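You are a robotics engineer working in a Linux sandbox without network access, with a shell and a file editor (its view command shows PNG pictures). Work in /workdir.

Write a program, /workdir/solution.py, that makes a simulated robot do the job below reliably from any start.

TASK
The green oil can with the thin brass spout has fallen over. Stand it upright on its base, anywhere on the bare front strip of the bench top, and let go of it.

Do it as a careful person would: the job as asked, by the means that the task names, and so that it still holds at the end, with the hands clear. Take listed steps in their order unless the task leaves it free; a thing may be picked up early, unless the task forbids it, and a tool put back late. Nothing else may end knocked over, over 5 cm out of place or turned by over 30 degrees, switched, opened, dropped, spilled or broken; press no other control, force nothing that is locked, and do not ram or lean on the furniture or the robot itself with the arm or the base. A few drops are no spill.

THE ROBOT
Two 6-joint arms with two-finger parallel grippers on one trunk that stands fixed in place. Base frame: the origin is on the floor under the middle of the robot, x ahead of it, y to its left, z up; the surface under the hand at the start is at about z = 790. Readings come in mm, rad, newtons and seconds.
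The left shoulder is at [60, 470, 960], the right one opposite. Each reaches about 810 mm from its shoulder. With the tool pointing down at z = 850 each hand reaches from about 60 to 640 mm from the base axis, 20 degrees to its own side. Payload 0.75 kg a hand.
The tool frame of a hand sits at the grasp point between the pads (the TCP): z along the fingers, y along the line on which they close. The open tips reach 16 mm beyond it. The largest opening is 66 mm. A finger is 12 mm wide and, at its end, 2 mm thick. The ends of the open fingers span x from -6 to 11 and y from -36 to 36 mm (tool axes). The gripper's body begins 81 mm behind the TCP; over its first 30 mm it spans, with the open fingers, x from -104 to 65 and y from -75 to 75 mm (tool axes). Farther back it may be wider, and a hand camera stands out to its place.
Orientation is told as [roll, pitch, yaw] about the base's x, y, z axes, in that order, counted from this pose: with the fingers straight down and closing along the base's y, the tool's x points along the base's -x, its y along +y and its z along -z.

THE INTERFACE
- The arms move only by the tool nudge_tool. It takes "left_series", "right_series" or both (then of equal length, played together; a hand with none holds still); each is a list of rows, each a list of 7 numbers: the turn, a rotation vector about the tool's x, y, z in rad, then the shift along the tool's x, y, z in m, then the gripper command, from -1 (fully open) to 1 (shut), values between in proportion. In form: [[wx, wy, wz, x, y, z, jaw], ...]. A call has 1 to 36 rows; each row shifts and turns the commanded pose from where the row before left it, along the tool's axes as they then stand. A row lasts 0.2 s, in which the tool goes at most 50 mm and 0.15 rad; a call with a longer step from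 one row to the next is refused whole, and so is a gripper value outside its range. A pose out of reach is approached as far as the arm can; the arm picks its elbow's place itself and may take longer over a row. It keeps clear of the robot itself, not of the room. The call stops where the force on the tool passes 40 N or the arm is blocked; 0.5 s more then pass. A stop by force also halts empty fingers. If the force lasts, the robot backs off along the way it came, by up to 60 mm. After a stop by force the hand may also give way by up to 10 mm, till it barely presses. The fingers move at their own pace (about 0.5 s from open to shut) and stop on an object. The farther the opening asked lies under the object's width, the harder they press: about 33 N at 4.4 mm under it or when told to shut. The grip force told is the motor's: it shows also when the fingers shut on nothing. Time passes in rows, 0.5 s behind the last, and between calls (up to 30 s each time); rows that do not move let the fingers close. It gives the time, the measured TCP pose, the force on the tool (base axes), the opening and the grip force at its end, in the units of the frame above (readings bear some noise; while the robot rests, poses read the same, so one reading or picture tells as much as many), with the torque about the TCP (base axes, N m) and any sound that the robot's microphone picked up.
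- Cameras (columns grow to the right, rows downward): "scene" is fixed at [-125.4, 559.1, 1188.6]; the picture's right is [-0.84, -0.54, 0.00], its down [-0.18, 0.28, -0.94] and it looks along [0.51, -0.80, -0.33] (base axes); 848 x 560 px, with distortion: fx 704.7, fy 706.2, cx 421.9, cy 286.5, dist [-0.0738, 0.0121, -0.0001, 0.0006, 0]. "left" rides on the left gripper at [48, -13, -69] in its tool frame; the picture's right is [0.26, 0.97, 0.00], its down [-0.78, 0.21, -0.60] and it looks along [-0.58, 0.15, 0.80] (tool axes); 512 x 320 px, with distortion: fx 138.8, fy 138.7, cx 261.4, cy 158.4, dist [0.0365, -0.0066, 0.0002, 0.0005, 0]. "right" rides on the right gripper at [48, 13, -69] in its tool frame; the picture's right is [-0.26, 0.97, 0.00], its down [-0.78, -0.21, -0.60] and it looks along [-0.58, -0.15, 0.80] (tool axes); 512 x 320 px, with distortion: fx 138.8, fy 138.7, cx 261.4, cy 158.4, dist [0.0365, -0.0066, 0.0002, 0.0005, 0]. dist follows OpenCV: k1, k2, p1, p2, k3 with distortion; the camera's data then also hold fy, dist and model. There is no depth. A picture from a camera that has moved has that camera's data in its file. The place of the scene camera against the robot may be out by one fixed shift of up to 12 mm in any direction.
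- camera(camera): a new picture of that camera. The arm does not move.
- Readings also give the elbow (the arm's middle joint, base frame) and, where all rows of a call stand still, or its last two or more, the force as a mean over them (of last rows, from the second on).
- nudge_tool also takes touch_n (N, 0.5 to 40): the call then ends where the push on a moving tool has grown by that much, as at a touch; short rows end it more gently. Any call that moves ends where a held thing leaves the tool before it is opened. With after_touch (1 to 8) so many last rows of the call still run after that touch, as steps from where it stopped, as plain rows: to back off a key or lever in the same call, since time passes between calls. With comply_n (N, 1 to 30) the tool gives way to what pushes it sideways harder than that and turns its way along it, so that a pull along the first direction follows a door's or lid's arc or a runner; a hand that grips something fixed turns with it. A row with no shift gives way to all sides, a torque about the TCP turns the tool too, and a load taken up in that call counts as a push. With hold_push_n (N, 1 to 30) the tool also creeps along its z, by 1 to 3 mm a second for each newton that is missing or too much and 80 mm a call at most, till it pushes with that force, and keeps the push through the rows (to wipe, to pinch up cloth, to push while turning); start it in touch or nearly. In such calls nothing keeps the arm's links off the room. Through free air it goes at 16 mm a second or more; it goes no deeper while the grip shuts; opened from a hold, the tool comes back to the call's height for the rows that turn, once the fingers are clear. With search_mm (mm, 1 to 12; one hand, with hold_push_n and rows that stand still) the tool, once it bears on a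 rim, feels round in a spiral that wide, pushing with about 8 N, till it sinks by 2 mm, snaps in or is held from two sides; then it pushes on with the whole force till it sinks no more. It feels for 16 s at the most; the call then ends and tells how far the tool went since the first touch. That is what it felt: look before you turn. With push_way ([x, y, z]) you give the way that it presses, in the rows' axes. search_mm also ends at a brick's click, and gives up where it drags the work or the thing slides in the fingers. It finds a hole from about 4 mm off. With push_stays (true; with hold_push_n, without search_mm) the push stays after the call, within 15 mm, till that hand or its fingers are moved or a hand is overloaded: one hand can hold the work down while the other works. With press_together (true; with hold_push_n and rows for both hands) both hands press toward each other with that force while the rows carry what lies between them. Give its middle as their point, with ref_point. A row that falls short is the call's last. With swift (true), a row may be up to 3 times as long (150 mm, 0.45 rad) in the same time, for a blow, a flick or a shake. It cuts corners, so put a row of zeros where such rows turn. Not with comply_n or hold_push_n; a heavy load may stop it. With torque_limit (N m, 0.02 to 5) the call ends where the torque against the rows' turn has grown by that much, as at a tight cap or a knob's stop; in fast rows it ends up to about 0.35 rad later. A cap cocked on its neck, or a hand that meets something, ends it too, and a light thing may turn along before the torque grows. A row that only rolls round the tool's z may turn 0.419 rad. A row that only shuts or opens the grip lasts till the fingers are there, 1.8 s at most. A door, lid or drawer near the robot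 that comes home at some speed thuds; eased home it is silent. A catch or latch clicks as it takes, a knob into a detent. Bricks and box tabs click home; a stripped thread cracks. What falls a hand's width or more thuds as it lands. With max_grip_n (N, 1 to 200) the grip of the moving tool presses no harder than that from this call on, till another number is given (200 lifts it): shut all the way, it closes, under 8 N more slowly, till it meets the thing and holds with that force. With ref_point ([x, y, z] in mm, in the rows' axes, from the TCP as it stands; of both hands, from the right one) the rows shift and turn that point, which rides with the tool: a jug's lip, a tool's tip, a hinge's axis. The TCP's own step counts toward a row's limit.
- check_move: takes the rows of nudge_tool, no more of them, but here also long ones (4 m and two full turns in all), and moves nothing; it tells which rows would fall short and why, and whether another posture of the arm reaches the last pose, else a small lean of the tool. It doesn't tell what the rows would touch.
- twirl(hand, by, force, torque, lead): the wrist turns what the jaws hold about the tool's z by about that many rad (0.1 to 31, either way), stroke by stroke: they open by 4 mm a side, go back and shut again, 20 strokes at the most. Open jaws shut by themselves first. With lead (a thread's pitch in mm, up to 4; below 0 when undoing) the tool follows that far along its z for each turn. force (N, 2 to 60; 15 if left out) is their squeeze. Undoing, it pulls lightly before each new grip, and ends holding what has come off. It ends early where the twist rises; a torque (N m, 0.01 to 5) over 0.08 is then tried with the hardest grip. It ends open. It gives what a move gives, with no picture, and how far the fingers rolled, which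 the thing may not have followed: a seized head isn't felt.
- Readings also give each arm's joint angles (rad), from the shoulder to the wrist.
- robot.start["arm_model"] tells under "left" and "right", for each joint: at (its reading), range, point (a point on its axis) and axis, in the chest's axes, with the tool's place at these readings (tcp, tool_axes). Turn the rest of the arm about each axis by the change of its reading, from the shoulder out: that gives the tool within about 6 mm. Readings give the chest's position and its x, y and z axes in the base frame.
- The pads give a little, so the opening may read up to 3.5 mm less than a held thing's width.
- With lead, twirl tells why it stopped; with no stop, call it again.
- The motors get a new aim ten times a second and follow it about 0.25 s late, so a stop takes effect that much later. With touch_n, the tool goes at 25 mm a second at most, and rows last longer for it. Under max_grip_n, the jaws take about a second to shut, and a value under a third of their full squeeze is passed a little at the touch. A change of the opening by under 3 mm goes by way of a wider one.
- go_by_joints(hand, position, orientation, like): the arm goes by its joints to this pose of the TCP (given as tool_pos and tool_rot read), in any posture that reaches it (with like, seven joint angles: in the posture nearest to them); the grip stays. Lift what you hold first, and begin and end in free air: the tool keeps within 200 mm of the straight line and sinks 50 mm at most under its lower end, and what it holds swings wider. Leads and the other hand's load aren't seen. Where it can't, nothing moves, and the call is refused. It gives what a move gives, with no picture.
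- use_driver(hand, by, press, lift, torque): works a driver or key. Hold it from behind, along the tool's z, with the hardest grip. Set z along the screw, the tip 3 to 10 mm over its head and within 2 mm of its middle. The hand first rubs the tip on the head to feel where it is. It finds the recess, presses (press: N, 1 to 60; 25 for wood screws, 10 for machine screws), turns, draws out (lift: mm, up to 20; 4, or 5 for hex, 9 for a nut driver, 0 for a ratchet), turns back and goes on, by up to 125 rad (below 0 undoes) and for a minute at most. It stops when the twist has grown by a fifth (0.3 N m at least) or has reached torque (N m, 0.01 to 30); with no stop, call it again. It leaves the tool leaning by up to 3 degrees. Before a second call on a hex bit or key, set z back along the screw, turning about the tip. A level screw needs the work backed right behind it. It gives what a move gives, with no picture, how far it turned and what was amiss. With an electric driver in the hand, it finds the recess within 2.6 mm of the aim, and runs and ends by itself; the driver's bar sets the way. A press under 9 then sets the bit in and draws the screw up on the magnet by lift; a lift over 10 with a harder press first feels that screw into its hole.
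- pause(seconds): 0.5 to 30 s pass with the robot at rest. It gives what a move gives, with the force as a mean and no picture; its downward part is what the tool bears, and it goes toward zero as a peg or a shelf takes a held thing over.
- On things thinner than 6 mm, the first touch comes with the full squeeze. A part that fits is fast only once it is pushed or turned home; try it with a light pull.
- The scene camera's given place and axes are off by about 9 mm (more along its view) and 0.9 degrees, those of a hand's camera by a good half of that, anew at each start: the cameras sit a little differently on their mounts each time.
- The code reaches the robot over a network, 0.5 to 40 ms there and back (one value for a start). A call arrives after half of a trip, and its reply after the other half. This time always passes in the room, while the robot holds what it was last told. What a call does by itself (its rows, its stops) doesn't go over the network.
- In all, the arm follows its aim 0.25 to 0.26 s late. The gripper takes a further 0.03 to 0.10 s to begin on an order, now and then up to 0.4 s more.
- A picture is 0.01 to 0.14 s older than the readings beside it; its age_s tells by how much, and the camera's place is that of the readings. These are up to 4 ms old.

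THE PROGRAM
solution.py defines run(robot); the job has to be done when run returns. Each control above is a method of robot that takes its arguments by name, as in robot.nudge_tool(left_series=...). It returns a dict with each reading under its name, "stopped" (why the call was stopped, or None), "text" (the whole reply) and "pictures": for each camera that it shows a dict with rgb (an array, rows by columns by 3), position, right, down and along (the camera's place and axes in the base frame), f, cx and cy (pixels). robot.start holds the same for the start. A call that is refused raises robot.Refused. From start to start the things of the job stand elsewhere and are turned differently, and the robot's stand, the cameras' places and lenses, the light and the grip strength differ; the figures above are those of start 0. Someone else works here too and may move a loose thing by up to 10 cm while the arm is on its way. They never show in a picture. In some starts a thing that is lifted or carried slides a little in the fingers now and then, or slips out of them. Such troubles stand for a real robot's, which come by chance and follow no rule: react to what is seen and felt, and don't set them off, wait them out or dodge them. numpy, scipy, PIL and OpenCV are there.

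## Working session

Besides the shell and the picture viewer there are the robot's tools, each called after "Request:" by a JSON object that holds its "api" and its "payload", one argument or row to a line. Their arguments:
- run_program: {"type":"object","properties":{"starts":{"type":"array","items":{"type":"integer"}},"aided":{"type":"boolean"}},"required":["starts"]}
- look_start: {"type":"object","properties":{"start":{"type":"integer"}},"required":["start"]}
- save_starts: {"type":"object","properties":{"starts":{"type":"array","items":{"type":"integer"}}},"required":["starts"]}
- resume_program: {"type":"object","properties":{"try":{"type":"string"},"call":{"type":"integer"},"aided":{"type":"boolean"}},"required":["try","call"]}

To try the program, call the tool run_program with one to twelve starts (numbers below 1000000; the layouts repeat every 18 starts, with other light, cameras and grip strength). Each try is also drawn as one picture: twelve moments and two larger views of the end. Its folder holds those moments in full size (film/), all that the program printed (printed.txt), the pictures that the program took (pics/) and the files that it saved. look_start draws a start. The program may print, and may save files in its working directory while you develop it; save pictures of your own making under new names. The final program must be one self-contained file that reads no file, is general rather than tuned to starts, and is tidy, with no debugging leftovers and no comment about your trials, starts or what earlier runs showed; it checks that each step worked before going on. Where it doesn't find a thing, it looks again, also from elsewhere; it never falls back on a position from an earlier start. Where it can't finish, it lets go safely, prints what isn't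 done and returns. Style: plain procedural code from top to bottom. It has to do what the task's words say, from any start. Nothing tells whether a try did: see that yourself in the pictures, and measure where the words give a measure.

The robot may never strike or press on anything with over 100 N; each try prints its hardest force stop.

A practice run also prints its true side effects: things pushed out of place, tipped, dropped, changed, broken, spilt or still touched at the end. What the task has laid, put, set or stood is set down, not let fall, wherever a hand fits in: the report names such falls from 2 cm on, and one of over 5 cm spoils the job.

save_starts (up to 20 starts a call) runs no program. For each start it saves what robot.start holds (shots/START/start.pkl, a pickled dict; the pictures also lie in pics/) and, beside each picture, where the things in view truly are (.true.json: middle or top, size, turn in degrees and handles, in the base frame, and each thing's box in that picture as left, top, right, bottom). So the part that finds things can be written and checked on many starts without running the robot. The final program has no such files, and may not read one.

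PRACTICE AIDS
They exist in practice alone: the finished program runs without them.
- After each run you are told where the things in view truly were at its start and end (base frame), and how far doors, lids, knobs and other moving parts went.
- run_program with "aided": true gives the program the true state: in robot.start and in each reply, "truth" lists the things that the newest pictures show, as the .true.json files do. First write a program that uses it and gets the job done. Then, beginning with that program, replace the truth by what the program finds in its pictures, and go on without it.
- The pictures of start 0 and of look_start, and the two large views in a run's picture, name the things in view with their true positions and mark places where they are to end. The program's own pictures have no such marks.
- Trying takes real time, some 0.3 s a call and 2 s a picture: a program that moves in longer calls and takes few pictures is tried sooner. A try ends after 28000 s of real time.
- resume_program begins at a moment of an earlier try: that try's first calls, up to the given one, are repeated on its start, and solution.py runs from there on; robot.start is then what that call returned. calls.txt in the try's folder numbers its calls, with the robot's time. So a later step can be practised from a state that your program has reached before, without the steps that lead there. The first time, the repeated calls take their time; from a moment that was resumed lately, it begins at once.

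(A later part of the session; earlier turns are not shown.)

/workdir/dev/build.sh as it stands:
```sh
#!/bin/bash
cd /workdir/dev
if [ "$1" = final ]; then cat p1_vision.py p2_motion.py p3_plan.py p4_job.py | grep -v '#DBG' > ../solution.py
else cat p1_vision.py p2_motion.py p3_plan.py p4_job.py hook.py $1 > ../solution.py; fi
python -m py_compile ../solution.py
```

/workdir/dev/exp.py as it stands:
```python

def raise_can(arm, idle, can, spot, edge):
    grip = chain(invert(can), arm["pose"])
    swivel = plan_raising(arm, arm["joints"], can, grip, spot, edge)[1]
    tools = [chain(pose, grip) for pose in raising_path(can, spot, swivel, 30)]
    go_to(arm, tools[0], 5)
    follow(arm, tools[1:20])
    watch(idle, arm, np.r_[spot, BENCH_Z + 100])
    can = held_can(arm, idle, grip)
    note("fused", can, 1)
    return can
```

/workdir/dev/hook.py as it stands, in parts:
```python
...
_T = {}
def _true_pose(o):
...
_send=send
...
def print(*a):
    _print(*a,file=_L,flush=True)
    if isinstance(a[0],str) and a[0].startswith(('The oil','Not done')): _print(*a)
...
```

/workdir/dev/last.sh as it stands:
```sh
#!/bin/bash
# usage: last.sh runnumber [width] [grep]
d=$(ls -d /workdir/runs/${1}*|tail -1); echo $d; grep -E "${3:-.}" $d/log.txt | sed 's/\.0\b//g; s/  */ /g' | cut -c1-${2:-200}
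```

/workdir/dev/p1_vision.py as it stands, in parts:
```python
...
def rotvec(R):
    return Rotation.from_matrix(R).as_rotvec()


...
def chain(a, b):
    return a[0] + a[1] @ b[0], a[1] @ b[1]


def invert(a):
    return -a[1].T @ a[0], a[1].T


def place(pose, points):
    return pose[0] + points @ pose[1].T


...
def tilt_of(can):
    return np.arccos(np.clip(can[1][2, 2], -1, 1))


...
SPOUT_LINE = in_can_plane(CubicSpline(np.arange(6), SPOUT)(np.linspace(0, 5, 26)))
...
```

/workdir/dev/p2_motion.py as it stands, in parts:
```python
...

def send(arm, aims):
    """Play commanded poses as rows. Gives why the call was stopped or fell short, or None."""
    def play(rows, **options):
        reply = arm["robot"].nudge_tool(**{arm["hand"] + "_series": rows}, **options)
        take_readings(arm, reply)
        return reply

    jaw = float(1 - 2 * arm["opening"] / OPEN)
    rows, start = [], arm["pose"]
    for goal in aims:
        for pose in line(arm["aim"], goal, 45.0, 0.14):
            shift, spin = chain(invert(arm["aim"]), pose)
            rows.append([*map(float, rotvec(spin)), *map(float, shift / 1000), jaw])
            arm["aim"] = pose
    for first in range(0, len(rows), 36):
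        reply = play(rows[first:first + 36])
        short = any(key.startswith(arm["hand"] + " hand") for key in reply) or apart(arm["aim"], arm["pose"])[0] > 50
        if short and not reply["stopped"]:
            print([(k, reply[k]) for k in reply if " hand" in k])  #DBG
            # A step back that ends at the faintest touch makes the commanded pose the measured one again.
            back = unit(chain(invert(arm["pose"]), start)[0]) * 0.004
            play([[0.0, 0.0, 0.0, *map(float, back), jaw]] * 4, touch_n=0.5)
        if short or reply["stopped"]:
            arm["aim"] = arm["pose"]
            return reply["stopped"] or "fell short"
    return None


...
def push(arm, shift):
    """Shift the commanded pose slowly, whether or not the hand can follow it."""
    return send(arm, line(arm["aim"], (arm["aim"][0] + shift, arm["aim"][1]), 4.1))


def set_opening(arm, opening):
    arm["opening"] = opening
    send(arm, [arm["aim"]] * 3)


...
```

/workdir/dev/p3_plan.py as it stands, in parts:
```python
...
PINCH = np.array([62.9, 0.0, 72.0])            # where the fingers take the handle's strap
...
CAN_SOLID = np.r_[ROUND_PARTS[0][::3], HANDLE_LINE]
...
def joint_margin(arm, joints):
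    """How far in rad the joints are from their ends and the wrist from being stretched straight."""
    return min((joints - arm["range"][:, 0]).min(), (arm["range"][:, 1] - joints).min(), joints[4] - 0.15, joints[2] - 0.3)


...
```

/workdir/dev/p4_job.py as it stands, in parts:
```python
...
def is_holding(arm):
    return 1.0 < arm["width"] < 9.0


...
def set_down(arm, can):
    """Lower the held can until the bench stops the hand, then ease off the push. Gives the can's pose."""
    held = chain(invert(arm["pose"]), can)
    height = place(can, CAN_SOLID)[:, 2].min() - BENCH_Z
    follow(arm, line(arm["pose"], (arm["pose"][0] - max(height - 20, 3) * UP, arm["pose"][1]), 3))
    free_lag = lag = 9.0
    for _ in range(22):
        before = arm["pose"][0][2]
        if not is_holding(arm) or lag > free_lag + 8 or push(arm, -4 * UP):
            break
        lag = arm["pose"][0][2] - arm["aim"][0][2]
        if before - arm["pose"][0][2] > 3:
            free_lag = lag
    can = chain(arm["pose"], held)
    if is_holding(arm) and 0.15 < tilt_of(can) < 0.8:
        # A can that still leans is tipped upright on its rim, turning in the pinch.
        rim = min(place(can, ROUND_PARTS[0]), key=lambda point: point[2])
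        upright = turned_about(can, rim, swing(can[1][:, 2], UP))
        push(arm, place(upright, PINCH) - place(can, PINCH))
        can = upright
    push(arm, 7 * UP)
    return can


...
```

```bash
cd /workdir/dev; for s in 0 5; do ./last.sh 014_start$s 175 | sed -n '/^fused/,$p' | head -22 | sed 's/q=\[[^]]*\]//' ; done
```

```text
fused q=1.00 mid=[352.3 126.9 864.4] tilt=33 err=[0.6 3.6 0.2] [ 2.1 1.6 -2. ]
 t=34.5 n=2 l p=[403.4 89.5 872.2] lag=[-1.5 0.2 -4.1] F=[2, -2.7, 3.2] w=3.4/33.6  ([314, 112, 896], -25, 31, 862)
 t=35.2 n=1 l p=[403.5 89.5 868.8] lag=[-1.6 0.2 -4.7] F=[1, -1.7, 1.2] w=3.4/32.5  ([314, 112, 893], -25, 31, 859)
 t=35.9 n=1 l p=[403.7 89.1 865.4] lag=[-1.8 0.6 -5.3] F=[0.8, -1.4, 2.5] w=3.4/33.3  ([315, 112, 890], -25, 31, 856)
 t=36.6 n=1 l p=[404.7 88.4 864.1] lag=[-2.8 1.3 -8. ] F=[1.7, -2.5, 5.1] w=3.2/33.1  ([316, 112, 890], -26, 31, 854)
 t=37.6 n=1 l p=[405.8 88.2 862.9] lag=[ -3.9 1.5 -10.8] F=[-3.3, 3.7, 6] w=3.2/32.6  ([318, 111, 891], -25, 31, 853)
 t=38.3 n=1 l p=[406.8 87.8 861.5] lag=[ -4.9 1.9 -13.4] F=[-0.7, 2.1, 8.6] w=3.2/32.8  ([320, 109, 891], -25, 32, 852)
 t=41 n=11 l p=[412.2 120.3 851.6] lag=[ 2.7 9.3 -6.1] F=[12.5, -15.4, 7.4] w=4.1/33.2  ([333, 140, 895], -26, 33, 842)
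 t=41.9 n=2 l p=[412.7 122.5 851.5] lag=[2.2 7.1 1. ] F=[5.5, -8.8, 1.6] w=4/32.9  ([333, 143, 895], -26, 33, 842)
 t=44.1 n=3 l p=[412.6 122.5 851.6] lag=[2.3 7.1 0.9] F=[4.1, -1.8, 1.1] w=20.2/0.3  ([334, 170, 894], -43, 21, 848)
 t=48.6 n=20 l p=[442. 152.6 954.2] lag=[ 0.4 -0. 17.1] F=[0.7, -1.7, -8.7] w=20/0  ([362, 197, 883], -88, 0, 850)
 t=50.1 n=3 l p=[442.6 153.1 955.2] lag=[-0.2 -0.5 16.1] F=[6.3, -4.9, -5.9] w=66/0.1  ([362, 197, 883], -88, 0, 850)
end q=0.52 mid=[359.3 166.5 842.9] tilt=6 err=[28. 11.8 11.5] [-4.7 3.9 29.2]
end q=0.53 mid=[361.8 168.8 834. ] tilt=2 err=[42.1 21.5 -1. ] [-0.9 1.9 43.3]
 t=63.4 n=17 r p=[ 290.7 -280.2 1070.9] lag=[ 0. -1. 5.7] F=[-1.2, 1, -8.6] w=66/0.1  ([362, 197, 883], -88, 0, 850)
 t=66.4 n=12 l p=[ 274.2 207.7 1073.9] lag=[-3. 0.2 4.1] F=[9.8, -11.4, 6.9] w=66/0.1  ([362, 197, 883], -88, 0, 850)
survey q=0.86 mid=[361.4 164.3 824.9] tilt=0 err=[ -5.3 -2.3 -10.3] [ 0.2 0.3 -3.5]
bench ((array([229.3, 164.4]), array([1., 0.])), array([361.3, 164.4]))
The oil can stands on the front strip.
fused q=1.00 mid=[396.1 75.5 891.4] tilt=85 err=[ 6.4 -6.2 -0.3] [ 46.5 -41.3 -7.5]
 t=51 n=3 r p=[342.3 41.7 893. ] lag=[ 0.3 0.6 20.4] F=[21.1, 29.8, 1.2] w=19.7/0  ([327, 99, 802], -120, 91, 884)
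[('right hand out of reach, approached as far as the arm can', 'row 19 (row 19: the arm is stretched; short by 6 mm and 0 rad)')]
 t=56.4 n=20 r p=[363.8 20.5 974. ] lag=[0. 0. 0.] F=[8.1, 10.9, -3.5] w=19.7/0  fell short ([327, 99, 802], -120, 91, 884)
 t=57.8 n=3 r p=[363.2 18. 994.2] lag=[ 0.6 2.5 -20.2] F=[-4.9, -4.8, -0.1] w=65.5/0.1  ([327, 99, 802], -120, 91, 884)
 t=63.4 n=24 r p=[ 287.3 -331. 1085.2] lag=[ 0.7 2.5 -8.6] F=[11.4, 7.4, 8.6] w=65.5/0  ([327, 99, 802], -120, 91, 884)
 t=67.1 n=16 l p=[ 306. 125.6 1071.8] lag=[ 0.3 -2.1 -5.2] F=[-11.2, 16, -9.6] w=66/0  ([327, 99, 802], -120, 91, 884)
survey q=0.88 mid=[361.4 59.6 817.4] tilt=89 err=[ -0.5 -2. -11.7] [ 0.6 1.6 -5.4]
bench ((array([278. , 61.3]), array([ 1. , -0.1])), array([369.8, 54.1]))
 t=71.4 n=9 l p=[348.4 69.1 968.5] lag=[ 0.3 -0.5 -7. ] F=[-12.8, 18.2, -4.7] w=66/0  ([327, 99, 802], -120, 91, 884)
roll q=0.80 mid=[364.1 62.9 821.5] tilt=90 err=[ 1.9 2.2 -7.7] [ 0.1 1.4 -6. ]
 t=74.4 n=6 l p=[317.7 24.4 919.2] lag=[-1.5 -1.3 -5.9] F=[-10.5, 21.2, -2.9] w=2/0  ([327, 99, 802], -120, 91, 884)
 t=76.7 n=9 l p=[320.1 20.4 880.6] lag=[ -4. 3.4 -11.9] F=[2.6, -4.7, 7.1] w=2/0.1  ([327, 99, 802], -120, 91, 884)
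 t=77.9 n=3 l p=[316.8 25.4 871.5] lag=[-3. 2.8 -8.4] F=[1.5, -0.9, 3.3] w=2/0.1  ([327, 99, 802], -120, 91, 884)
 t=82.2 n=19 l p=[413.7 166.9 848.7] lag=[ -2.5 3.8 -10.9] F=[2.1, -3.4, 6.4] w=2/0  ([349, 112, 832], 64, 91, 818)
 t=84.8 n=10 l p=[411.7 169.3 932.1] lag=[ 2.8 -0.3 12.4] F=[-1.9, 1.6, -9.1] w=2/0  ([349, 112, 832], 64, 91, 818)
 t=86.3 n=3 l p=[412.5 169.3 934.3] lag=[ 2. -0.3 10.2] F=[-0.3, 0.1, -7.6] w=65.5/0  ([349, 112, 832], 64, 91, 818)
survey q=0.98 mid=[402.6 117.1 822.2] tilt=89 err=[ 2.2 -0.6 1.4] [ 6. -1.4 -4.1]
bench ((array([287.9, 125. ]), array([ 1. , -0.1])), array([411.2, 116. ]))
plan left [-1, 1, -0.2, 0.59, 43.81] 42 19 [ 46. 21. 120. -62. 17. 70.]
plan left [-1, 1, -0.2, 0.66, 37.43] 41 25 [ 46. 21. 123. -85. 16. 93.]
plan left [-1, -1, -0.2, 0.3, 61.1] 38 39 [ 44. 24. 108. -21. 35. -152.]
```

```bash
cd /workdir/dev; ./last.sh 014_start5 190 | sed -n '1,/^fused/p' | grep -v "^plan left" | cut -c1-190; echo; ./last.sh 014_start5 190 | tail -32 | sed 's/F=\[[^]]*\]//' 
```

```text
/workdir/runs/014_start5
 t=3.2 n=9 r p=[ 289.5 -335. 1068.7] lag=[-1.5 -1.1 3.2] F=[11.2, 7.2, 7.7] w=66/0 q=[ 30. -17. 107. 0. 91. 30.] ([342, 90, 832], -82, 91, 818)
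 t=4.7 n=5 l p=[ 325.9 64.8 1067.9] lag=[-0.3 -1.7 -3.3] F=[-14.1, 21.7, -13.1] w=66/0.2 q=[ 57. 28. 48. -0. 104. 56.] ([342, 90, 832], -82, 91, 818)
survey q=0.97 mid=[397.4 63.8 818.2] tilt=88 err=[-1.3 -2.3 -3.4] [-4.9 2.1 -4.1]
bench ((array([283.8, 74.2]), array([ 1. , -0.1])), array([407.4, 64.4]))
plan right [1, 1, 0, 0.59, 42.59] 59 32 [ 65. 42. 81. -39. 44. 88.]
plan right [1, 1, 0, 0.66, 36.2] 59 43 [ 66. 42. 83. -46. 43. 94.]
 t=17 n=23 l p=[ 288.6 465.8 1069. ] lag=[-1.1 -1.8 2.3] F=[12.8, -1.7, 8] w=66/0.1 q=[ 0. -25. 112. 1. 92. 0.] ([342, 90, 832], -82, 91, 818)
 t=21.8 n=21 r p=[316.3 -10.7 898.1] lag=[-2.1 2.1 -3.7] F=[-4.5, -14.1, 2.7] w=66/0 q=[ 72. 28. 89. -42. 53. 93.] ([342, 90, 832], -82, 91, 818)
track q=0.82 mid=[389.1 81.1 833.5] tilt=93 err=[ 2.6 12.1 10. ] [-4.5 -2.8 6. ]
 t=25 n=4 r p=[337.1 1. 883.8] lag=[-1.4 -2.1 -8.4] F=[0.3, 4.5, 6.4] w=20/0.1 q=[ 70. 29. 93. -50. 41. 92.] ([342, 90, 832], -82, 91, 818)
 t=25.9 n=2 r p=[337.4 -1.5 881.2] lag=[-1.4 -4. -7.9] F=[1.2, 2.9, 3] w=20/0 q=[ 70. 29. 93. -50. 41. 91.] ([342, 90, 832], -82, 91, 818)
track q=0.79 mid=[387.9 80.9 832.2] tilt=93 err=[ 1.6 11.9 8.6] [-4.5 -3.3 6.1]
 t=27.4 n=4 r p=[352. 4.2 857.6] lag=[ 0.6 1.4 -3. ] F=[-5.9, -14.6, 4.5] w=20/0.1 q=[ 69. 34. 91. -52. 39. 93.] ([342, 90, 832], -82, 91, 818)
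track q=0.58 mid=[386.5 81.7 831.2] tilt=93 err=[ 0.3 12.7 7.5] [-4.5 -3.3 6.1]
 t=29.1 n=5 r p=[364.4 10. 843.2] lag=[ 0.1 1.5 -3.4] F=[-6.3, -13, 4.3] w=20/0 q=[ 68. 37. 89. -54. 38. 94.] ([342, 90, 832], -82, 91, 818)
track q=0.52 mid=[385.6 81.3 830.7] tilt=93 err=[-0.7 12.2 7.1] [-4.5 -3.3 6.1]
 t=31 n=6 r p=[376.5 14.7 825.7] lag=[ 0.4 1.4 -2.7] F=[-8.3, -15.4, 4.9] w=20/0 q=[ 66. 40. 86. -55. 36. 94.] ([342, 90, 832], -82, 91, 818)
 t=32.3 n=3 r p=[376.8 14.9 825.5] lag=[ 0.1 1.2 -2.5] F=[-7.9, -16, 4.5] w=3.1/33 q=[ 66. 40. 86. -55. 36. 94.] ([343, 90, 832], -82, 91, 817)
 t=34.7 n=7 r p=[375.6 8.4 831.3] lag=[ 2.5 7.8 28.9] F=[1.5, 1.1, -12.8] w=3.4/32.7 q=[ 66. 39. 86. -52. 38. 90.] ([341, 85, 830], -82, 91, 823)
 t=36.4 n=6 r p=[376.3 15.1 848.7] lag=[ 1.9 9. 32.3] F=[0.7, 1.8, -12.2] w=3.6/33 q=[ 66. 37. 86. -51. 38. 89.] ([341, 93, 839], -82, 91, 841)
 t=41.1 n=20 r p=[337.1 43.6 892.7] lag=[ 5.5 -1.3 20.7] F=[15.6, 25.9, -1.3] w=12.7/33 q=[56. 51. 43. 18. 83. 89.] ([331, 104, 815], -114, 82, 891)
 t=44.4 n=14 l p=[ 336.7 234.3 1032.4] lag=[-0.5 -0.8 -6.3] F=[0.4, 2.5, 7.4] w=66/0 q=[ 21. -18. 128. 53. 48. -9.] ([331, 104, 815], -114, 82, 891)
held q=0.66 mid=[371.6 56.4 817.5] tilt=84 err=[ -5.9 -16.3 -33.8] [ 16.6 -15.8 -4.2]
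held q=0.85 mid=[352.7 60.9 824.9] tilt=85 err=[-10. 4.7 -9.9] [-4.6 -0.7 0.2]
fused q=1.00 mid=[396.1 75.5 891.4] tilt=85 err=[ 6.4 -6.2 -0.3] [ 46.5 -41.3 -7.5]

track q=0.98 mid=[399.4 116.5 821.3] tilt=90 err=[-1.4 -1. 5.3] [ 9.7 -4.3 -3.6]
 t=105.1 n=4 l p=[375.4 184.4 890.5] lag=[-0.9 -0.9 -7.1]  w=19.6/0.1 q=[ 51. 10. 116. -33. 39. -138.] ([349, 112, 832], 64, 91, 818)
 t=106 n=2 l p=[374.7 184.7 887.1] lag=[ -3.6 3.8 -11.9]  w=19.6/0.1 q=[ 52. 11. 116. -34. 38. -136.] ([349, 112, 832], 64, 91, 818)
 t=106.9 n=2 l p=[372.1 187.6 883.2] lag=[ -2.2 5.4 -11.1]  w=19.6/0.1 q=[ 52. 11. 116. -33. 39. -137.] ([349, 112, 832], 64, 91, 818)
track q=0.87 mid=[398.9 116.5 821.9] tilt=90 err=[-1.4 -1.1 2.5] [ 7. -3.1 -4. ]
 t=108.4 n=4 l p=[386.4 188.8 856.7] lag=[ -2.5 4.7 -11.1]  w=19.6/0 q=[ 48. 15. 117. -32. 32. -138.] ([349, 112, 832], 64, 91, 818)
track q=0.73 mid=[398.2 117. 822.9] tilt=90 err=[-2.1 -0.6 3.5] [ 7. -3.1 -4. ]
 t=110.1 n=5 l p=[397.2 186.7 840.9] lag=[ 0.8 1.3 -6.8]  w=19.6/0.1 q=[ 47. 18. 116. -34. 29. -137.] ([349, 112, 832], 64, 91, 818)
track q=0.66 mid=[398.2 117.6 823.1] tilt=90 err=[-2.1 -0. 3.7] [ 7. -3.1 -4. ]
 t=111.9 n=6 l p=[408. 185.5 823.8] lag=[-0.7 0.6 -8.3]  w=19.3/0.1 q=[ 46. 21. 115. -37. 27. -135.] ([349, 111, 832], 65, 91, 818)
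 t=112.9 n=2 l p=[406.8 185.6 821.2] lag=[ -7.4 2.7 -12.1]  w=19.3/0.1 q=[ 46. 22. 115. -37. 27. -135.] ([349, 109, 832], 66, 91, 818)
 t=114.2 n=3 l p=[406.1 184.1 821. ] lag=[ -6.7 4.2 -11.9]  w=5/33.1 q=[ 46. 22. 115. -37. 26. -135.] ([349, 113, 831], 65, 91, 818)
 t=116.6 n=8 l p=[403. 184.7 845.5] lag=[ 4.4 -3.6 15.3]  w=3.4/33 q=[ 47. 18. 113. -31. 31. -142.] ([344, 115, 823], 63, 90, 843)
 t=117.7 n=3 l p=[406.5 183.9 854.3] lag=[ 0.5 0.1 10.5]  w=3.4/32.9 q=[ 46. 17. 113. -31. 31. -142.] ([349, 113, 833], 65, 91, 852)
 t=122.2 n=20 l p=[359.2 166.1 892.2] lag=[-2.1 2. -5.4]  w=3.4/33.2 q=[ 35. 35. 78. 23. 92. -128.] ([381, 75, 890], 112, 32, 879)
 t=126.2 n=17 r p=[ 341.4 -39. 1048.7] lag=[ 2.7 7.1 -20.6]  w=65.5/0 q=[ 51. 3. 102. 35. 30. 26.] ([381, 75, 890], 112, 32, 879)
held q=0.73 mid=[392.1 117.8 842.1] tilt=34 err=[ -5.7 -3.1 -19.7] [-3.8 -5.7 6.1]
held q=0.71 mid=[378.3 119. 844.2] tilt=32 err=[-29.7 -11.1 -21.4] [-7.4 -6.8 19.6]
fused q=1.00 mid=[402.6 122.9 865.1] tilt=33 err=[2.9 0. 3.5] [-4.5 -4.6 9.4]
 t=129 n=2 l p=[359. 166.3 888.6] lag=[-1.1 1.1 -6.6]  w=3.4/33.3 q=[ 35. 35. 78. 23. 92. -128.] ([382, 75, 887], 112, 32, 876)
 t=129.7 n=1 l p=[360. 165.5 884.5] lag=[-2.1 1.9 -6.5]  w=3.4/33.2 q=[ 35. 35. 78. 23. 91. -128.] ([384, 75, 883], 113, 32, 872)
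 t=130.5 n=1 l p=[360.5 165.7 882.6] lag=[-2.6 1.7 -8.6]  w=3.2/32.7 q=[ 35. 36. 78. 23. 91. -129.] ([384, 75, 884], 113, 31, 869)
 t=131.2 n=1 l p=[361.4 165. 881.4] lag=[ -3.5 2.4 -11.4]  w=3.1/32.8 q=[ 35. 36. 78. 23. 91. -129.] ([384, 74, 884], 113, 31, 868)
 t=131.9 n=1 l p=[361.8 164.5 879.8] lag=[ -3.9 2.9 -13.8]  w=3.1/33 q=[ 35. 36. 78. 23. 90. -129.] ([384, 74, 885], 113, 31, 867)
 t=132.6 n=1 l p=[362.2 164. 878.9] lag=[ -4.3 3.4 -16.9]  w=3.2/33 q=[ 35. 36. 78. 23. 90. -130.] ([385, 74, 885], 113, 31, 866)
 t=135.5 n=12 l p=[390.2 182.8 866.9] lag=[ 4. 11.3 -16.4]  w=4.9/32.8 q=[ 31. 40. 74. 23. 92. -134.] ([412, 96, 889], 108, 10, 853)
 t=136.4 n=2 l p=[392.1 186. 867.6] lag=[ 2.1 8.1 -10.1]  w=4.8/32.3 q=[ 30. 40. 74. 23. 93. -134.] ([414, 99, 888], 108, 10, 854)
 t=137.8 n=3 l p=[395.7 191.9 865. ] lag=[-1.5 2.2 -7.5]  w=19.8/0 q=[ 30. 40. 74. 21. 93. -133.] ([437, 112, 883], 141, 0, 850)
 t=142.1 n=19 l p=[449.7 201.6 962.6] lag=[-0.6 0.7 -7.3]  w=19.8/0.1 q=[ 26. 45. 45. 23. 116. -127.] ([437, 112, 883], 141, 0, 850)
 t=143.6 n=3 l p=[450.2 201.7 962.2] lag=[-1.1 0.6 -6.9]  w=66/0.1 q=[ 26. 45. 44. 23. 116. -127.] ([437, 112, 883], 141, 0, 850)
end q=0.91 mid=[418.9 132. 824. ] tilt=7 err=[ -2.7 -5.9 -19.1] [-3.1 -6.6 8.4]
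The oil can stands on the front strip.
```

View /workdir/runs/014_start5/film.png

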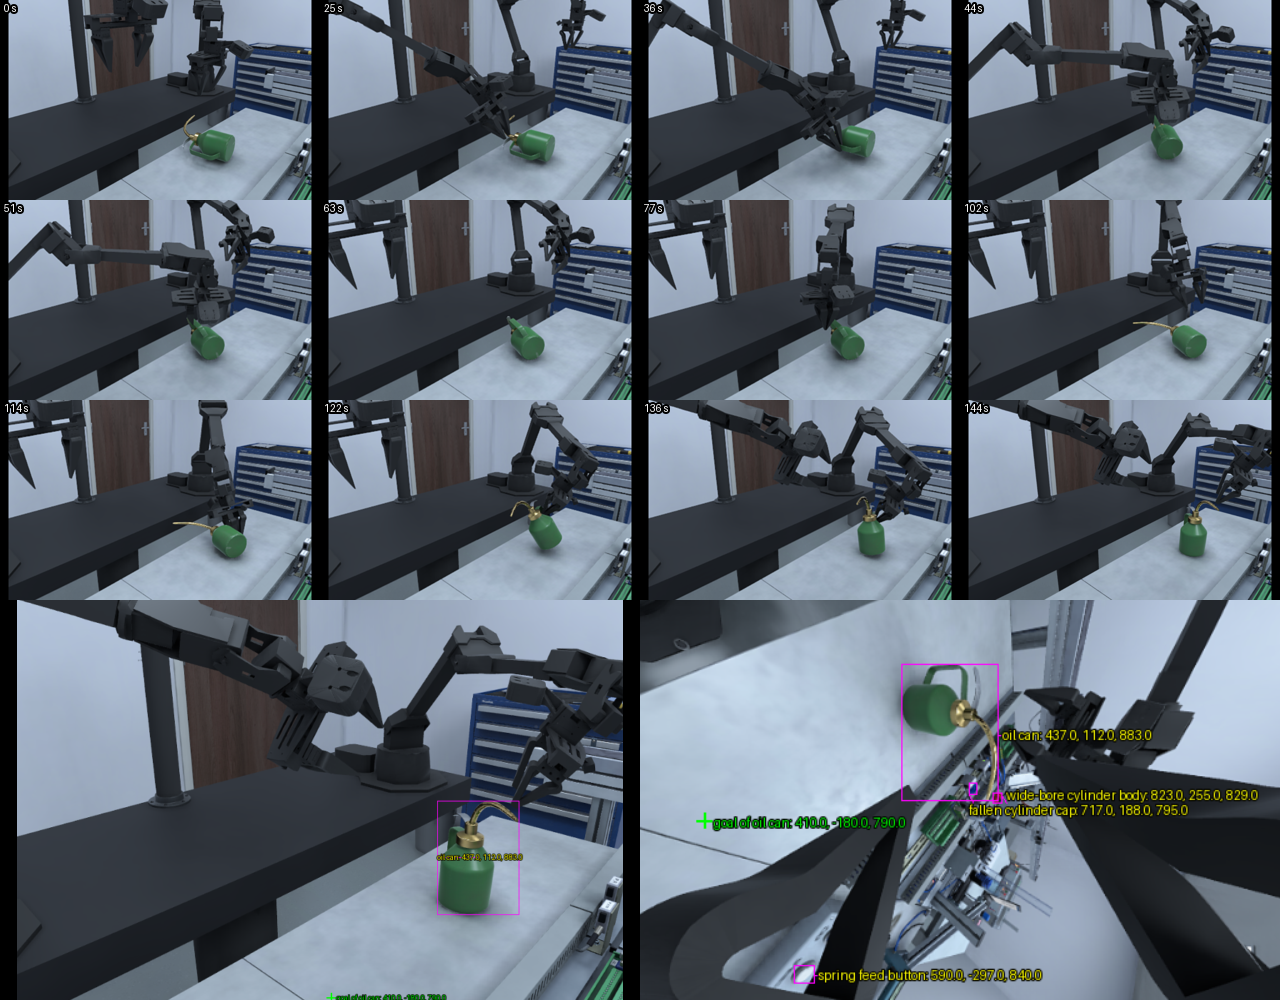

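```bash
cd /workdir/dev; ls ../runs/014_start5/film; python - <<'E'
import cv2,glob,numpy as np
f=sorted(glob.glob('/workdir/runs/014_start5/film/*'))
ims=[cv2.imread(x) for x in f[2:4]];print(ims[0].shape)
h,w=ims[0].shape[:2]
cv2.imwrite('m.png',np.hstack([cv2.resize(i[int(h*.52):int(h*.86),int(w*.5):int(w*.8)],None,fx=3,fy=3,interpolation=cv2.INTER_CUBIC) for i in ims]))
E
```

```text
00_0s.png
01_25s.png
02_36s.png
03_44s.png
04_51s.png
05_63s.png
06_77s.png
07_102s.png
08_114s.png
09_122s.png
10_136s.png
11_144s.png
(400, 640, 3)
```

View /workdir/dev/m.png

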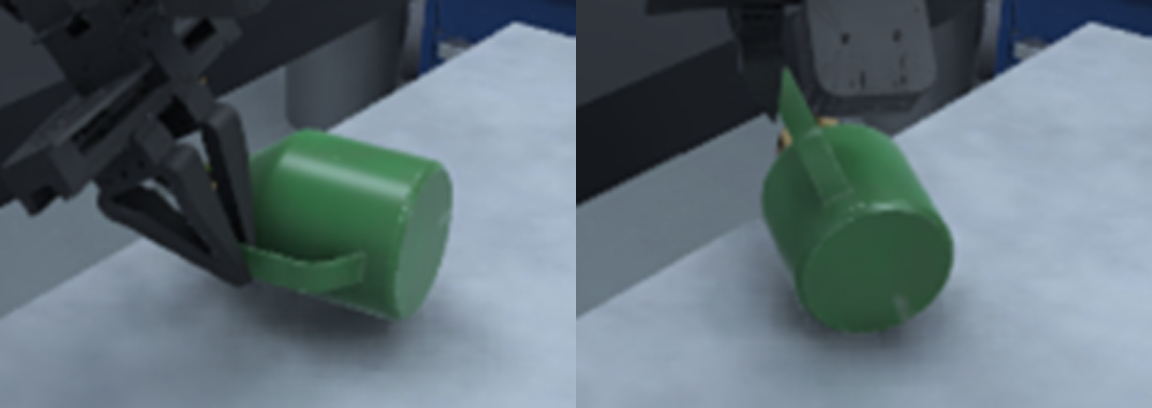

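```bash
cd /workdir/dev; cp exp.py exp_tip.py; cat > exp_rel.py <<'E'

_send2=send
def send(arm,aims):
    if not is_holding(arm) or arm['opening']>0:
        _T.pop('g',None)
        return _send2(arm,aims)
    for i in range(0,len(aims),3):
        s=_send2(arm,aims[i:i+3])
        T=_true_pose(_T['can']);g=chain(invert(arm['pose']),T)
        g0=_T.setdefault('g',g);r=_T['r']
        print('rel',np.degrees(rotvec(g0[1].T@g[1])),place(g,PINCH)-place(g0,PINCH),'tilt',round(np.degrees(tilt_of(T))),'low',round(place(T,CAN_SOLID)[:,2].min()-790),place(T,SPOUT_LINE)[-1].round(),'w',arm['width'],r[arm['hand']+'_finger_force'],'lagz',round(arm['aim'][0][2]-arm['pose'][0][2]),r[arm['hand']+'_wrist_force'],s or '')
        if s: return s
E
./build.sh exp_rel.py
```

```text
(no output)
```

Request:
{"api": "run_program", "payload": {
  "starts": [5],
  "aided": true
}}

```text
start 5: the program ran to its end; ended at 82 s after 59 calls; force stops 2, the hardest at 40 N; side effects: none; picture: runs/015_start5/film.png
truly, at the start (base frame, mm): oil can middle [342.0, 90.0, 832.0], turned -82.0 degrees; assembly bench front strip top [410.0, -180.0, 790.0], turned -90.0 degrees; marker pen middle [410.0, -358.0, 799.0], turned -90.0 degrees; cap feed button middle [590.0, -245.0, 840.0], slid to -0.0 (shut 0.0, open 4.0); spring feed button middle [590.0, -297.0, 840.0], slid to -0.0 (shut 0.0, open 4.0); test button middle [590.0, -349.0, 840.0], slid to -0.0 (shut 0.0, open 4.0); belt switch middle [653.0, -245.0, 849.0], turned to 0.0 degrees (shut -50.0, open 50.0); fallen cylinder cap middle [717.0, 188.0, 795.0], turned -70.0 degrees; reset button middle [590.0, -401.0, 840.0], slid to -0.0 (shut 0.0, open 4.0); air valve middle [653.0, -309.0, 849.0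], turned to 90.0 degrees (shut 0.0, open 90.0)
truly, at the end (base frame, mm): oil can middle [437.0, 86.0, 883.0], turned -157.0 degrees; assembly bench front strip top [410.0, -180.0, 790.0], turned -90.0 degrees; belt switch middle [653.0, -245.0, 849.0], turned to 0.0 degrees (shut -50.0, open 50.0); marker pen middle [410.0, -358.0, 799.0], turned -90.0 degrees; air valve middle [653.0, -309.0, 849.0], turned to 90.0 degrees (shut 0.0, open 90.0); fallen cylinder cap middle [717.0, 188.0, 795.0], turned -70.0 degrees
truly, parts that move: cap feed button slides from 0 (shut) to 4 (open) mm: -0 at the start, -0 to -0 on the way, -0 at the end; spring feed button slides from 0 (shut) to 4 (open) mm: -0 at the start, -0 to -0 on the way, -0 at the end; test button slides from 0 (shut) to 4 (open) mm: -0 at the start, -0 to -0 on the way, -0 at the end; belt switch turns from -50 (shut) to 50 (open) degrees: 0 at the start, 0 to 0 on the way, 0 at the end; reset button slides from 0 (shut) to 4 (open) mm: -0 at the start, -0 to -0 on the way, -0 at the end; air valve turns from 0 (shut) to 90 (open) degrees: 90 at the start, 90 to 90 on the way, 90 at the end; main switch turns from 0 (shut) to 90 (open) degrees: 90 at the start, 90 to 90 on the way, 90 at the end; emergency stop slides from 0 (shut) to 8 (open) mm: 0 at the start, 0 to 0 on the way, 0 at the end
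The oil can stands on the front strip.
```

```bash
cd /workdir/dev; ./last.sh 015_start5 170 "^rel|swivel|fused" | head -34
```

```text
/workdir/runs/015_start5
swivel -1.3089969389957472
rel [0. 0. 0.] [0. 0. 0.] tilt 91 low -1 [243. 162. 845.] w 3 32.9 lagz 23 [-0.3, -0.8, -9.2] 
rel [ 0.2 -0.1 6.2] [0.5 0.6 0.2] tilt 91 low -1 [242. 163. 832.] w 3 33 lagz 28 [-0.3, 1.1, -12.8] 
rel [0.2 0. 6.8] [ 0.2 1.4 -0.1] tilt 91 low 0 [242. 164. 831.] w 3 33.6 lagz 27 [0.3, 1.6, -12.1] 
rel [ 0.2 -1. 11.8] [ 1.4 1.4 -1.5] tilt 91 low 3 [243. 168. 825.] w 3.4 33.3 lagz 34 [0, -0.2, -12.5] 
rel [ 0. -1.2 11.8] [ 1.7 1.7 -1.6] tilt 91 low 10 [243. 170. 833.] w 3.4 32.8 lagz 32 [2.8, 4.4, -12.3] 
rel [-0.2 -0.4 12.2] [-0.1 1.9 -0.3] tilt 91 low 13 [242. 170. 836.] w 3.4 33.6 lagz 34 [0.2, 1.1, -12.4] 
rel [-0.3 -0.4 12. ] [-0.7 4.1 -0.6] tilt 81 low 5 [252. 189. 854.] w 3.4 33.8 lagz 4 [-9, -20.8, -1.5] 
rel [-0.4 -0.7 11.6] [-1.8 7.1 -0.6] tilt 71 low 5 [275. 209. 882.] w 3.2 32.9 lagz 4 [-11.6, -23.4, -3.4] 
rel [-0.6 -1.6 11.3] [-1.9 9.2 -1.8] tilt 61 low 6 [305. 227. 906.] w 3.4 32.4 lagz 4 [-14.1, -27.7, -5.4] 
rel [-1. -1.3 12.4] [-2.5 10.4 -3.9] tilt 51 low 9 [335. 235. 927.] w 3.4 32.9 lagz 4 [-17.4, -30.2, -5] 
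rel [-1.5 -0.5 12.6] [-4. 11.6 -5.6] tilt 41 low 12 [370. 235. 948.] w 3.4 32.7 lagz 3 [-14.2, -23.6, -5.1] 
rel [-0.9 -1.8 10.2] [-3.1 12. -7.8] tilt 32 low 18 [417. 227. 967.] w 3.1 32.6 lagz 24 [19.4, 27.5, -0.8] 
rel [-0.4 -2.2 8.2] [-2.6 12.3 -8.5] tilt 28 low 12 [442. 214. 963.] w 3.1 32.6 lagz 0 [-20.1, -26.8, -5.7] stopped in row 3 (right hand): the force on the tool passed it
fused q=1.00 mid=[392.2 73.7 856.4] tilt=29 err=[-1.3 -1.6 -5.7] [ 0.9 -3.9 -1.1]
swivel -0.2617993877991494
rel [0. 0. 0.] [0. 0. 0.] tilt 28 low 20 [439. 217. 970.] w 3.1 32.9 lagz 28 [-3.9, -5.2, -12.7] 
rel [ 0. -0. -0.4] [ 0.2 -0.7 0.6] tilt 28 low 25 [439. 217. 975.] w 3.1 32.7 lagz 27 [-3.6, -4.9, -12.2] 
rel [ 0.4 0.5 -0.4] [-0.3 0.1 1.1] tilt 28 low 30 [441. 216. 982.] w 3.1 33.1 lagz 0 [-8.9, -12.7, -4.1] stopped in row 2 (right hand): the force on the tool passed its l
rel [ 0.5 -0.8 -0.9] [ 0.9 2.1 -1.8] tilt 19 low 25 [468. 194. 984.] w 3.1 33.4 lagz 26 [22.4, 27.9, -5.1] 
rel [ 0.1 -1.6 -3.3] [ 0.8 3.9 -3.4] tilt 10 low 26 [497. 163. 989.] w 3.1 33.2 lagz 25 [20.1, 23.8, -7.9] 
rel [ 2.6 -1.1 -5.9] [ 0.6 7.8 -3.6] tilt 4 low 24 [517. 135. 989.] w 3.2 32.7 lagz 26 [18.9, 20.4, -10.7] 
rel [ 1.2 -1.1 -5.8] [-0.1 7.1 -3.7] tilt 4 low 24 [518. 132. 989.] w 3.2 33.5 lagz 25 [15.3, 17.3, -11.1] 
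fused q=1.00 mid=[392.3 79.1 853.9] tilt=3 err=[-10.4 1.1 -8.4] [ 0.4 -0.9 3. ]
rel [ 2.2 -1.2 -5.9] [-0. 8. -4.] tilt 4 low 22 [518. 132. 987.] w 3.2 32.7 lagz -3 [2.8, 3.2, 2] 
rel [ 2.2 -1.2 -5.9] [-0.5 8. -3.9] tilt 4 low 19 [518. 132. 984.] w 3.2 32.7 lagz -5 [1.2, 1.3, 2.5] 
rel [ 1.6 -1.2 -5.9] [-0.1 7.7 -3.9] tilt 4 low 16 [518. 131. 981.] w 3.2 33 lagz -5 [1.9, 1.7, 2.9] 
rel [-0.7 -1.1 -5.4] [-0.1 7.4 -4.6] tilt 5 low 10 [520. 128. 975.] w 3.2 32.7 lagz -4 [-3.5, -4.4, 1.4] 
rel [ 0.3 -1.7 -6.3] [ 0.2 8.1 -4.3] tilt 5 low 6 [521. 128. 970.] w 3.2 32.6 lagz -4 [-1.6, -2.4, 2.9] 
rel [ 2. -2. -6.9] [ 1.1 7.6 -4.7] tilt 5 low 3 [521. 130. 966.] w 3.2 32.9 lagz -5 [-2, -1.3, 3.1] 
rel [ 3.2 -1.1 -6.8] [-0.9 7.9 -3.2] tilt 4 low 0 [518. 132. 965.] w 3.2 33.3 lagz -6 [2.4, 1.7, 2.1] 
rel [ 2.7 0.7 -7. ] [-1.1 8. -3.9] tilt 2 low 0 [516. 129. 969.] w 3.1 33.8 lagz -7 [-4.3, -6.6, 3.9] 
rel [ 2.3 2.4 -7.9] [-0.7 8. -3.4] tilt 0 low 0 [515. 125. 972.] w 3 32.8 lagz -8 [-4.5, -6.5, 4.7] 
```

```bash
cd /workdir/dev; python - <<'E'
s=open('p2_motion.py').read()
s=s.replace("def send(arm, aims):","def send(arm, aims, **options):")
s=s.replace("reply = play(rows[first:first + 36])","reply = play(rows[first:first + 36], **options)")
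s=s.replace('''def set_opening(arm, opening):
    arm["opening"] = opening
    send(arm, [arm["aim"]] * 3)''','''def set_opening(arm, opening, squeeze=200):
    arm["opening"] = opening
    send(arm, [arm["aim"]] * 3, max_grip_n=squeeze)''')
open('p2_motion.py','w').write(s)
s=open('p4_job.py').read()
s=s.replace('''        push(arm, place(upright, PINCH) - place(can, PINCH))
''','''        set_opening(arm, 0, squeeze=7)
        push(arm, place(upright, PINCH) - place(can, PINCH))
''').replace("turning in the pinch.\n        rim","turning in a loosened pinch.\n        rim")
open('p4_job.py','w').write(s)
s=open('p3_plan.py').read()
s=s.replace("joints[2] - 0.3)","joints[2] - 0.65)").replace("the wrist from being stretched straight","wrist and elbow from being stretched straight")
open('p3_plan.py','w').write(s)
s=open('hook.py').read()
s=s.replace("def send(arm,aims):\n    s=_send(arm,aims)","def send(arm,aims,**k):\n    s=_send(arm,aims,**k)")
open('hook.py','w').write(s)
s=open('exp_rel.py').read()
s=s.replace("def send(arm,aims):","def send(arm,aims,**k):").replace("_send2(arm,aims)","_send2(arm,aims,**k)").replace("aims[i:i+3])","aims[i:i+3],**k)")
open('exp_rel.py','w').write(s)
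E
./build.sh exp_tip.py
```

```text
(no output)
```

Request:
{"api": "run_program", "payload": {
  "starts": [0],
  "aided": true
}}

```text
start 0: the program ran to its end; ended at 190 s after 107 calls; force stops 0; side effects: none; picture: runs/016_start0/film.png
truly, at the start (base frame, mm): oil can middle [292.0, 140.0, 832.0], turned -82.0 degrees; assembly bench front strip top [360.0, -130.0, 790.0], turned -90.0 degrees; marker pen middle [360.0, -90.0, 799.0], turned -90.0 degrees; cap feed button middle [540.0, -195.0, 840.0], slid to -0.0 (shut 0.0, open 4.0); spring feed button middle [540.0, -247.0, 840.0], slid to -0.0 (shut 0.0, open 4.0); test button middle [540.0, -299.0, 840.0], slid to -0.0 (shut 0.0, open 4.0); belt switch middle [603.0, -195.0, 849.0], turned to 0.0 degrees (shut -50.0, open 50.0); reset button middle [540.0, -351.0, 840.0], slid to -0.0 (shut 0.0, open 4.0); air valve middle [603.0, -259.0, 849.0], turned to 90.0 degrees (shut 0.0, open 90.0); main switch middle [603.0, -323.0, 849.0], turned to 90.0 degrees (shut 0.0, open 90.0); emergency stop middle [598.0, -403.0, 862.0], slid to 0.0 (shut 0.0, open 8.0); wide-bore cylinder body middle [547.0, -502.0, 806.0], turned -90.0 degrees; tester guard lid middle [724.0, -320.0, 849.0], turned to -0.0 degrees (shut 0.0, open 100.0); fallen cylinder cap middle [667.0, 238.0, 795.0], turned -70.0 degrees; wide-bore cylinder body middle [603.0, -501.0, 806.0], turned 51.0 degrees; narrow-bore cylinder body middle [546.0, -564.0, 806.0], turned -43.0 degrees
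truly, at the end (base frame, mm): oil can middle [395.0, 80.0, 840.0], turned 71.0 degrees; assembly bench front strip top [360.0, -130.0, 790.0], turned -90.0 degrees; marker pen middle [360.0, -90.0, 799.0], turned -90.0 degrees; test button middle [540.0, -299.0, 840.0], slid to -0.0 (shut 0.0, open 4.0); spring feed button middle [540.0, -247.0, 840.0], slid to -0.0 (shut 0.0, open 4.0); reset button middle [540.0, -351.0, 840.0], slid to -0.0 (shut 0.0, open 4.0); cap feed button middle [540.0, -195.0, 840.0], slid to -0.0 (shut 0.0, open 4.0); air valve middle [603.0, -259.0, 849.0], turned to 90.0 degrees (shut 0.0, open 90.0); main switch middle [603.0, -323.0, 849.0], turned to 90.0 degrees (shut 0.0, open 90.0); emergency stop middle [598.0, -403.0, 862.0], slid to 0.0 (shut 0.0, open 8.0); belt switch middle [603.0, -195.0, 849.0], turned to 0.0 degrees (shut -50.0, open 50.0); wide-bore cylinder body middle [547.0, -502.0, 806.0], turned -90.0 degrees
truly, parts that move: cap feed button slides from 0 (shut) to 4 (open) mm: -0 at the start, -0 to -0 on the way, -0 at the end; spring feed button slides from 0 (shut) to 4 (open) mm: -0 at the start, -0 to -0 on the way, -0 at the end; test button slides from 0 (shut) to 4 (open) mm: -0 at the start, -0 to -0 on the way, -0 at the end; belt switch turns from -50 (shut) to 50 (open) degrees: 0 at the start, 0 to 0 on the way, 0 at the end; reset button slides from 0 (shut) to 4 (open) mm: -0 at the start, -0 to -0 on the way, -0 at the end; air valve turns from 0 (shut) to 90 (open) degrees: 90 at the start, 90 to 90 on the way, 90 at the end; main switch turns from 0 (shut) to 90 (open) degrees: 90 at the start, 90 to 90 on the way, 90 at the end; emergency stop slides from 0 (shut) to 8 (open) mm: 0 at the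 start, 0 to 0 on the way, 0 at the end
Not done: the oil can was not seen standing on the front strip.
```

```bash
cd /workdir/dev; for s in 0; do ./last.sh 016_start$s 175 | sed -n '/^fused/,$p' | head -16 | sed 's/q=\[[^]]*\]//' ; done
```

```text
fused q=1.00 mid=[352.3 127.6 865.4] tilt=34 err=[-1.2 1.6 -1.5] [ 3.1 5.3 -7.4]
 t=42.6 n=2 l p=[404. 87.5 874.3] lag=[-1. 0.8 -4.9] F=[1.5, -1.1, 2.8] w=3/33  ([312, 104, 895], -19, 33, 867)
 t=43.3 n=1 l p=[403.8 87.8 870.4] lag=[-0.8 0.5 -5. ] F=[0.8, -1.7, 1.3] w=3/32.5  ([312, 104, 891], -19, 33, 863)
 t=44 n=1 l p=[404.3 87.4 866.6] lag=[-1.3 0.9 -5.2] F=[1.2, -1.7, 3.3] w=2.9/33.3  ([313, 104, 887], -20, 33, 859)
 t=44.8 n=1 l p=[404.8 86.4 865.9] lag=[-1.8 1.9 -8.5] F=[1.4, -2.5, 5.8] w=2.9/33.2  ([314, 105, 888], -21, 33, 859)
 t=45.5 n=1 l p=[405.6 86.3 862.8] lag=[-2.6 2. -9.4] F=[1.3, -0.7, 4.4] w=3/33.2  ([316, 105, 889], -21, 33, 856)
 t=46.3 n=1 l p=[406.4 85.2 860.6] lag=[ -3.4 3.1 -11.2] F=[3.3, -2.3, 6.8] w=3/32.7  ([319, 106, 890], -22, 33, 853)
 t=47 n=1 l p=[406.3 85.5 857.4] lag=[ -3.3 2.8 -12. ] F=[3.5, -2.1, 9] w=3/33.1  ([321, 107, 892], -24, 33, 850)
 t=47.7 n=1 l p=[406.3 85.3 853.2] lag=[ -3.3 3. -11.8] F=[3, -0.6, 7] w=3/33.5  ([325, 108, 893], -25, 34, 846)
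 t=48.5 n=1 l p=[406.7 84.5 851.4] lag=[ -3.7 3.8 -14. ] F=[4.7, -3, 11.8] w=3.1/33.1  ([327, 109, 894], -27, 34, 844)
 t=49.2 n=1 l p=[406.7 83.5 851. ] lag=[ -3.7 4.8 -17.6] F=[5.8, -4.1, 13.5] w=3.4/33.2  ([328, 110, 894], -28, 34, 843)
 t=49.9 n=1 l p=[406.8 83. 850.6] lag=[ -3.8 5.3 -21.2] F=[3.5, -2.1, 16.7] w=3.4/33.4  ([329, 110, 894], -29, 34, 843)
 t=51 n=3 l p=[406.3 82.9 845.1] lag=[ -3.3 5.4 -15.7] F=[0.7, -0.8, 9] w=4/8.4  ([329, 109, 894], -29, 34, 842)
 t=53.8 n=11 l p=[412.5 122. 829.7] lag=[ 3. 7.7 -2.7] F=[13.9, -14.5, 4.7] w=10.2/8.9  ([342, 135, 896], -22, 41, 831)
 t=54.7 n=2 l p=[412.7 123.9 829.6] lag=[2.8 5.8 4.4] F=[10.7, -11.4, -0.8] w=10.1/8.5  ([342, 137, 896], -23, 41, 831)
 t=56.8 n=3 l p=[412.4 123.4 829.9] lag=[3.1 6.3 4.1] F=[5.1, -3.9, 0.8] w=19.8/0.1  ([328, 76, 831], 17, 91, 821)
```

```bash
cd /workdir/dev; ./last.sh 016_start0 140 | sed -n '/t=56.8/,$p' | grep -E "survey|plan|track|fused|end|No way|roll|stopped|short" | awk '/^plan/{p=$0;next}{if(p){print p;p=""};print}' | head -50
```

```text
end q=0.41 mid=[338.2 144.5 827.6] tilt=64 err=[-13.4 -11.6 14.8] [-26.3 -5.1 -20.1]
end q=0.44 mid=[338. 114.7 814.9] tilt=31 err=[-12.3 -37.5 7.9] [-115.1 20.1 -11.2]
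survey q=0.80 mid=[343.1 121. 812.1] tilt=87 err=[ -1.9 -14.4 -13.9] [-3.6 -1.2 -2.6]
plan left [1, -1, 0.2, 0.3, 9.27] 16 28 [ 49. 49. 63. -9. 80. -24.]
track q=0.84 mid=[340.3 131.9 827.3] tilt=91 err=[-4.3 -1.1 0.9] [ 0.2 -1.4 -1.1]
track q=0.92 mid=[340.5 132.2 827.1] tilt=91 err=[-4.2 -0.4 0.2] [ 0.1 -0.9 -0.8]
track q=0.74 mid=[341.2 132.2 827.8] tilt=91 err=[-3.5 -0.4 0.8] [ 0.1 -0.9 -0.8]
track q=0.44 mid=[341.6 132.8 828.2] tilt=91 err=[-3.1 0.2 1.2] [ 0.1 -0.8 -0.8]
fused q=1.00 mid=[340.6 138.6 879.7] tilt=35 err=[ 2.9 0.8 -0.7] [ 3.4 15.8 -15.2]
end q=0.38 mid=[333.5 141.9 817.5] tilt=41 err=[-13.5 -57.1 40.4] [-33.8 -48.5 -66.8]
end q=0.36 mid=[353.4 137.8 836.7] tilt=35 err=[-1.4 20.8 36.9] [-60.6 -84. 24.7]
survey q=0.66 mid=[368.7 116.1 791.6] tilt=79 err=[ 17. -9.2 -27.1] [ -2.6 -12.1 -2.6]
survey q=0.70 mid=[367.5 115.5 794.3] tilt=81 err=[ 14.5 -9.3 -26.4] [-2.5 -9.8 -2.1]
survey q=0.71 mid=[355.9 115.6 816. ] tilt=93 err=[-12. -26.2 -35.5] [-27. 11.8 0.2]
survey q=0.86 mid=[360.6 120.7 810.6] tilt=88 err=[ 4. -5.6 -18.7] [-4.7 -1.4 -2.3]
No way was found to take the oil can by its handle; looking again.
survey q=0.83 mid=[356.9 118.1 815.7] tilt=92 err=[ -3. -6.1 -15.5] [-3.5 2.1 -0.3]
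No way was found to take the oil can by its handle; looking again.
survey q=0.66 mid=[356.6 115.2 815.7] tilt=93 err=[ -4.2 -8.4 -15.9] [-2.7 3.5 -0.1]
survey q=0.88 mid=[360.2 120.8 813.3] tilt=89 err=[ 3.3 -4.5 -15.1] [-3.2 -1.1 -2.1]
No way was found to take the oil can by its handle; looking again.
survey q=0.87 mid=[360.1 120.9 812.3] tilt=86 err=[ 5. -6.2 -15.6] [-4.7 -3.1 -3.2]
No way was found to take the oil can by its handle; looking again.
survey q=0.70 mid=[369.7 114.7 793.8] tilt=89 err=[ 11.7 -9.8 -35.2] [-3.7 -1. -0.7]
survey q=0.71 mid=[356.3 115.6 815.8] tilt=93 err=[ -7.5 -15.5 -26.3] [-14. 7.6 -0.1]
survey q=0.87 mid=[361.7 121.1 810.8] tilt=87 err=[ 6.2 -5.9 -17.7] [-4.7 -2.2 -3.2]
No way was found to take the oil can by its handle; looking again.
survey q=0.63 mid=[356.6 115.4 815.2] tilt=94 err=[-33.3 -81.4 -42.2] [-79.8 31.7 3. ]
survey q=0.89 mid=[359.8 120.9 813.4] tilt=89 err=[ 3. -4.9 -15.4] [-3.7 -1. -2.2]
No way was found to take the oil can by its handle; looking again.
```

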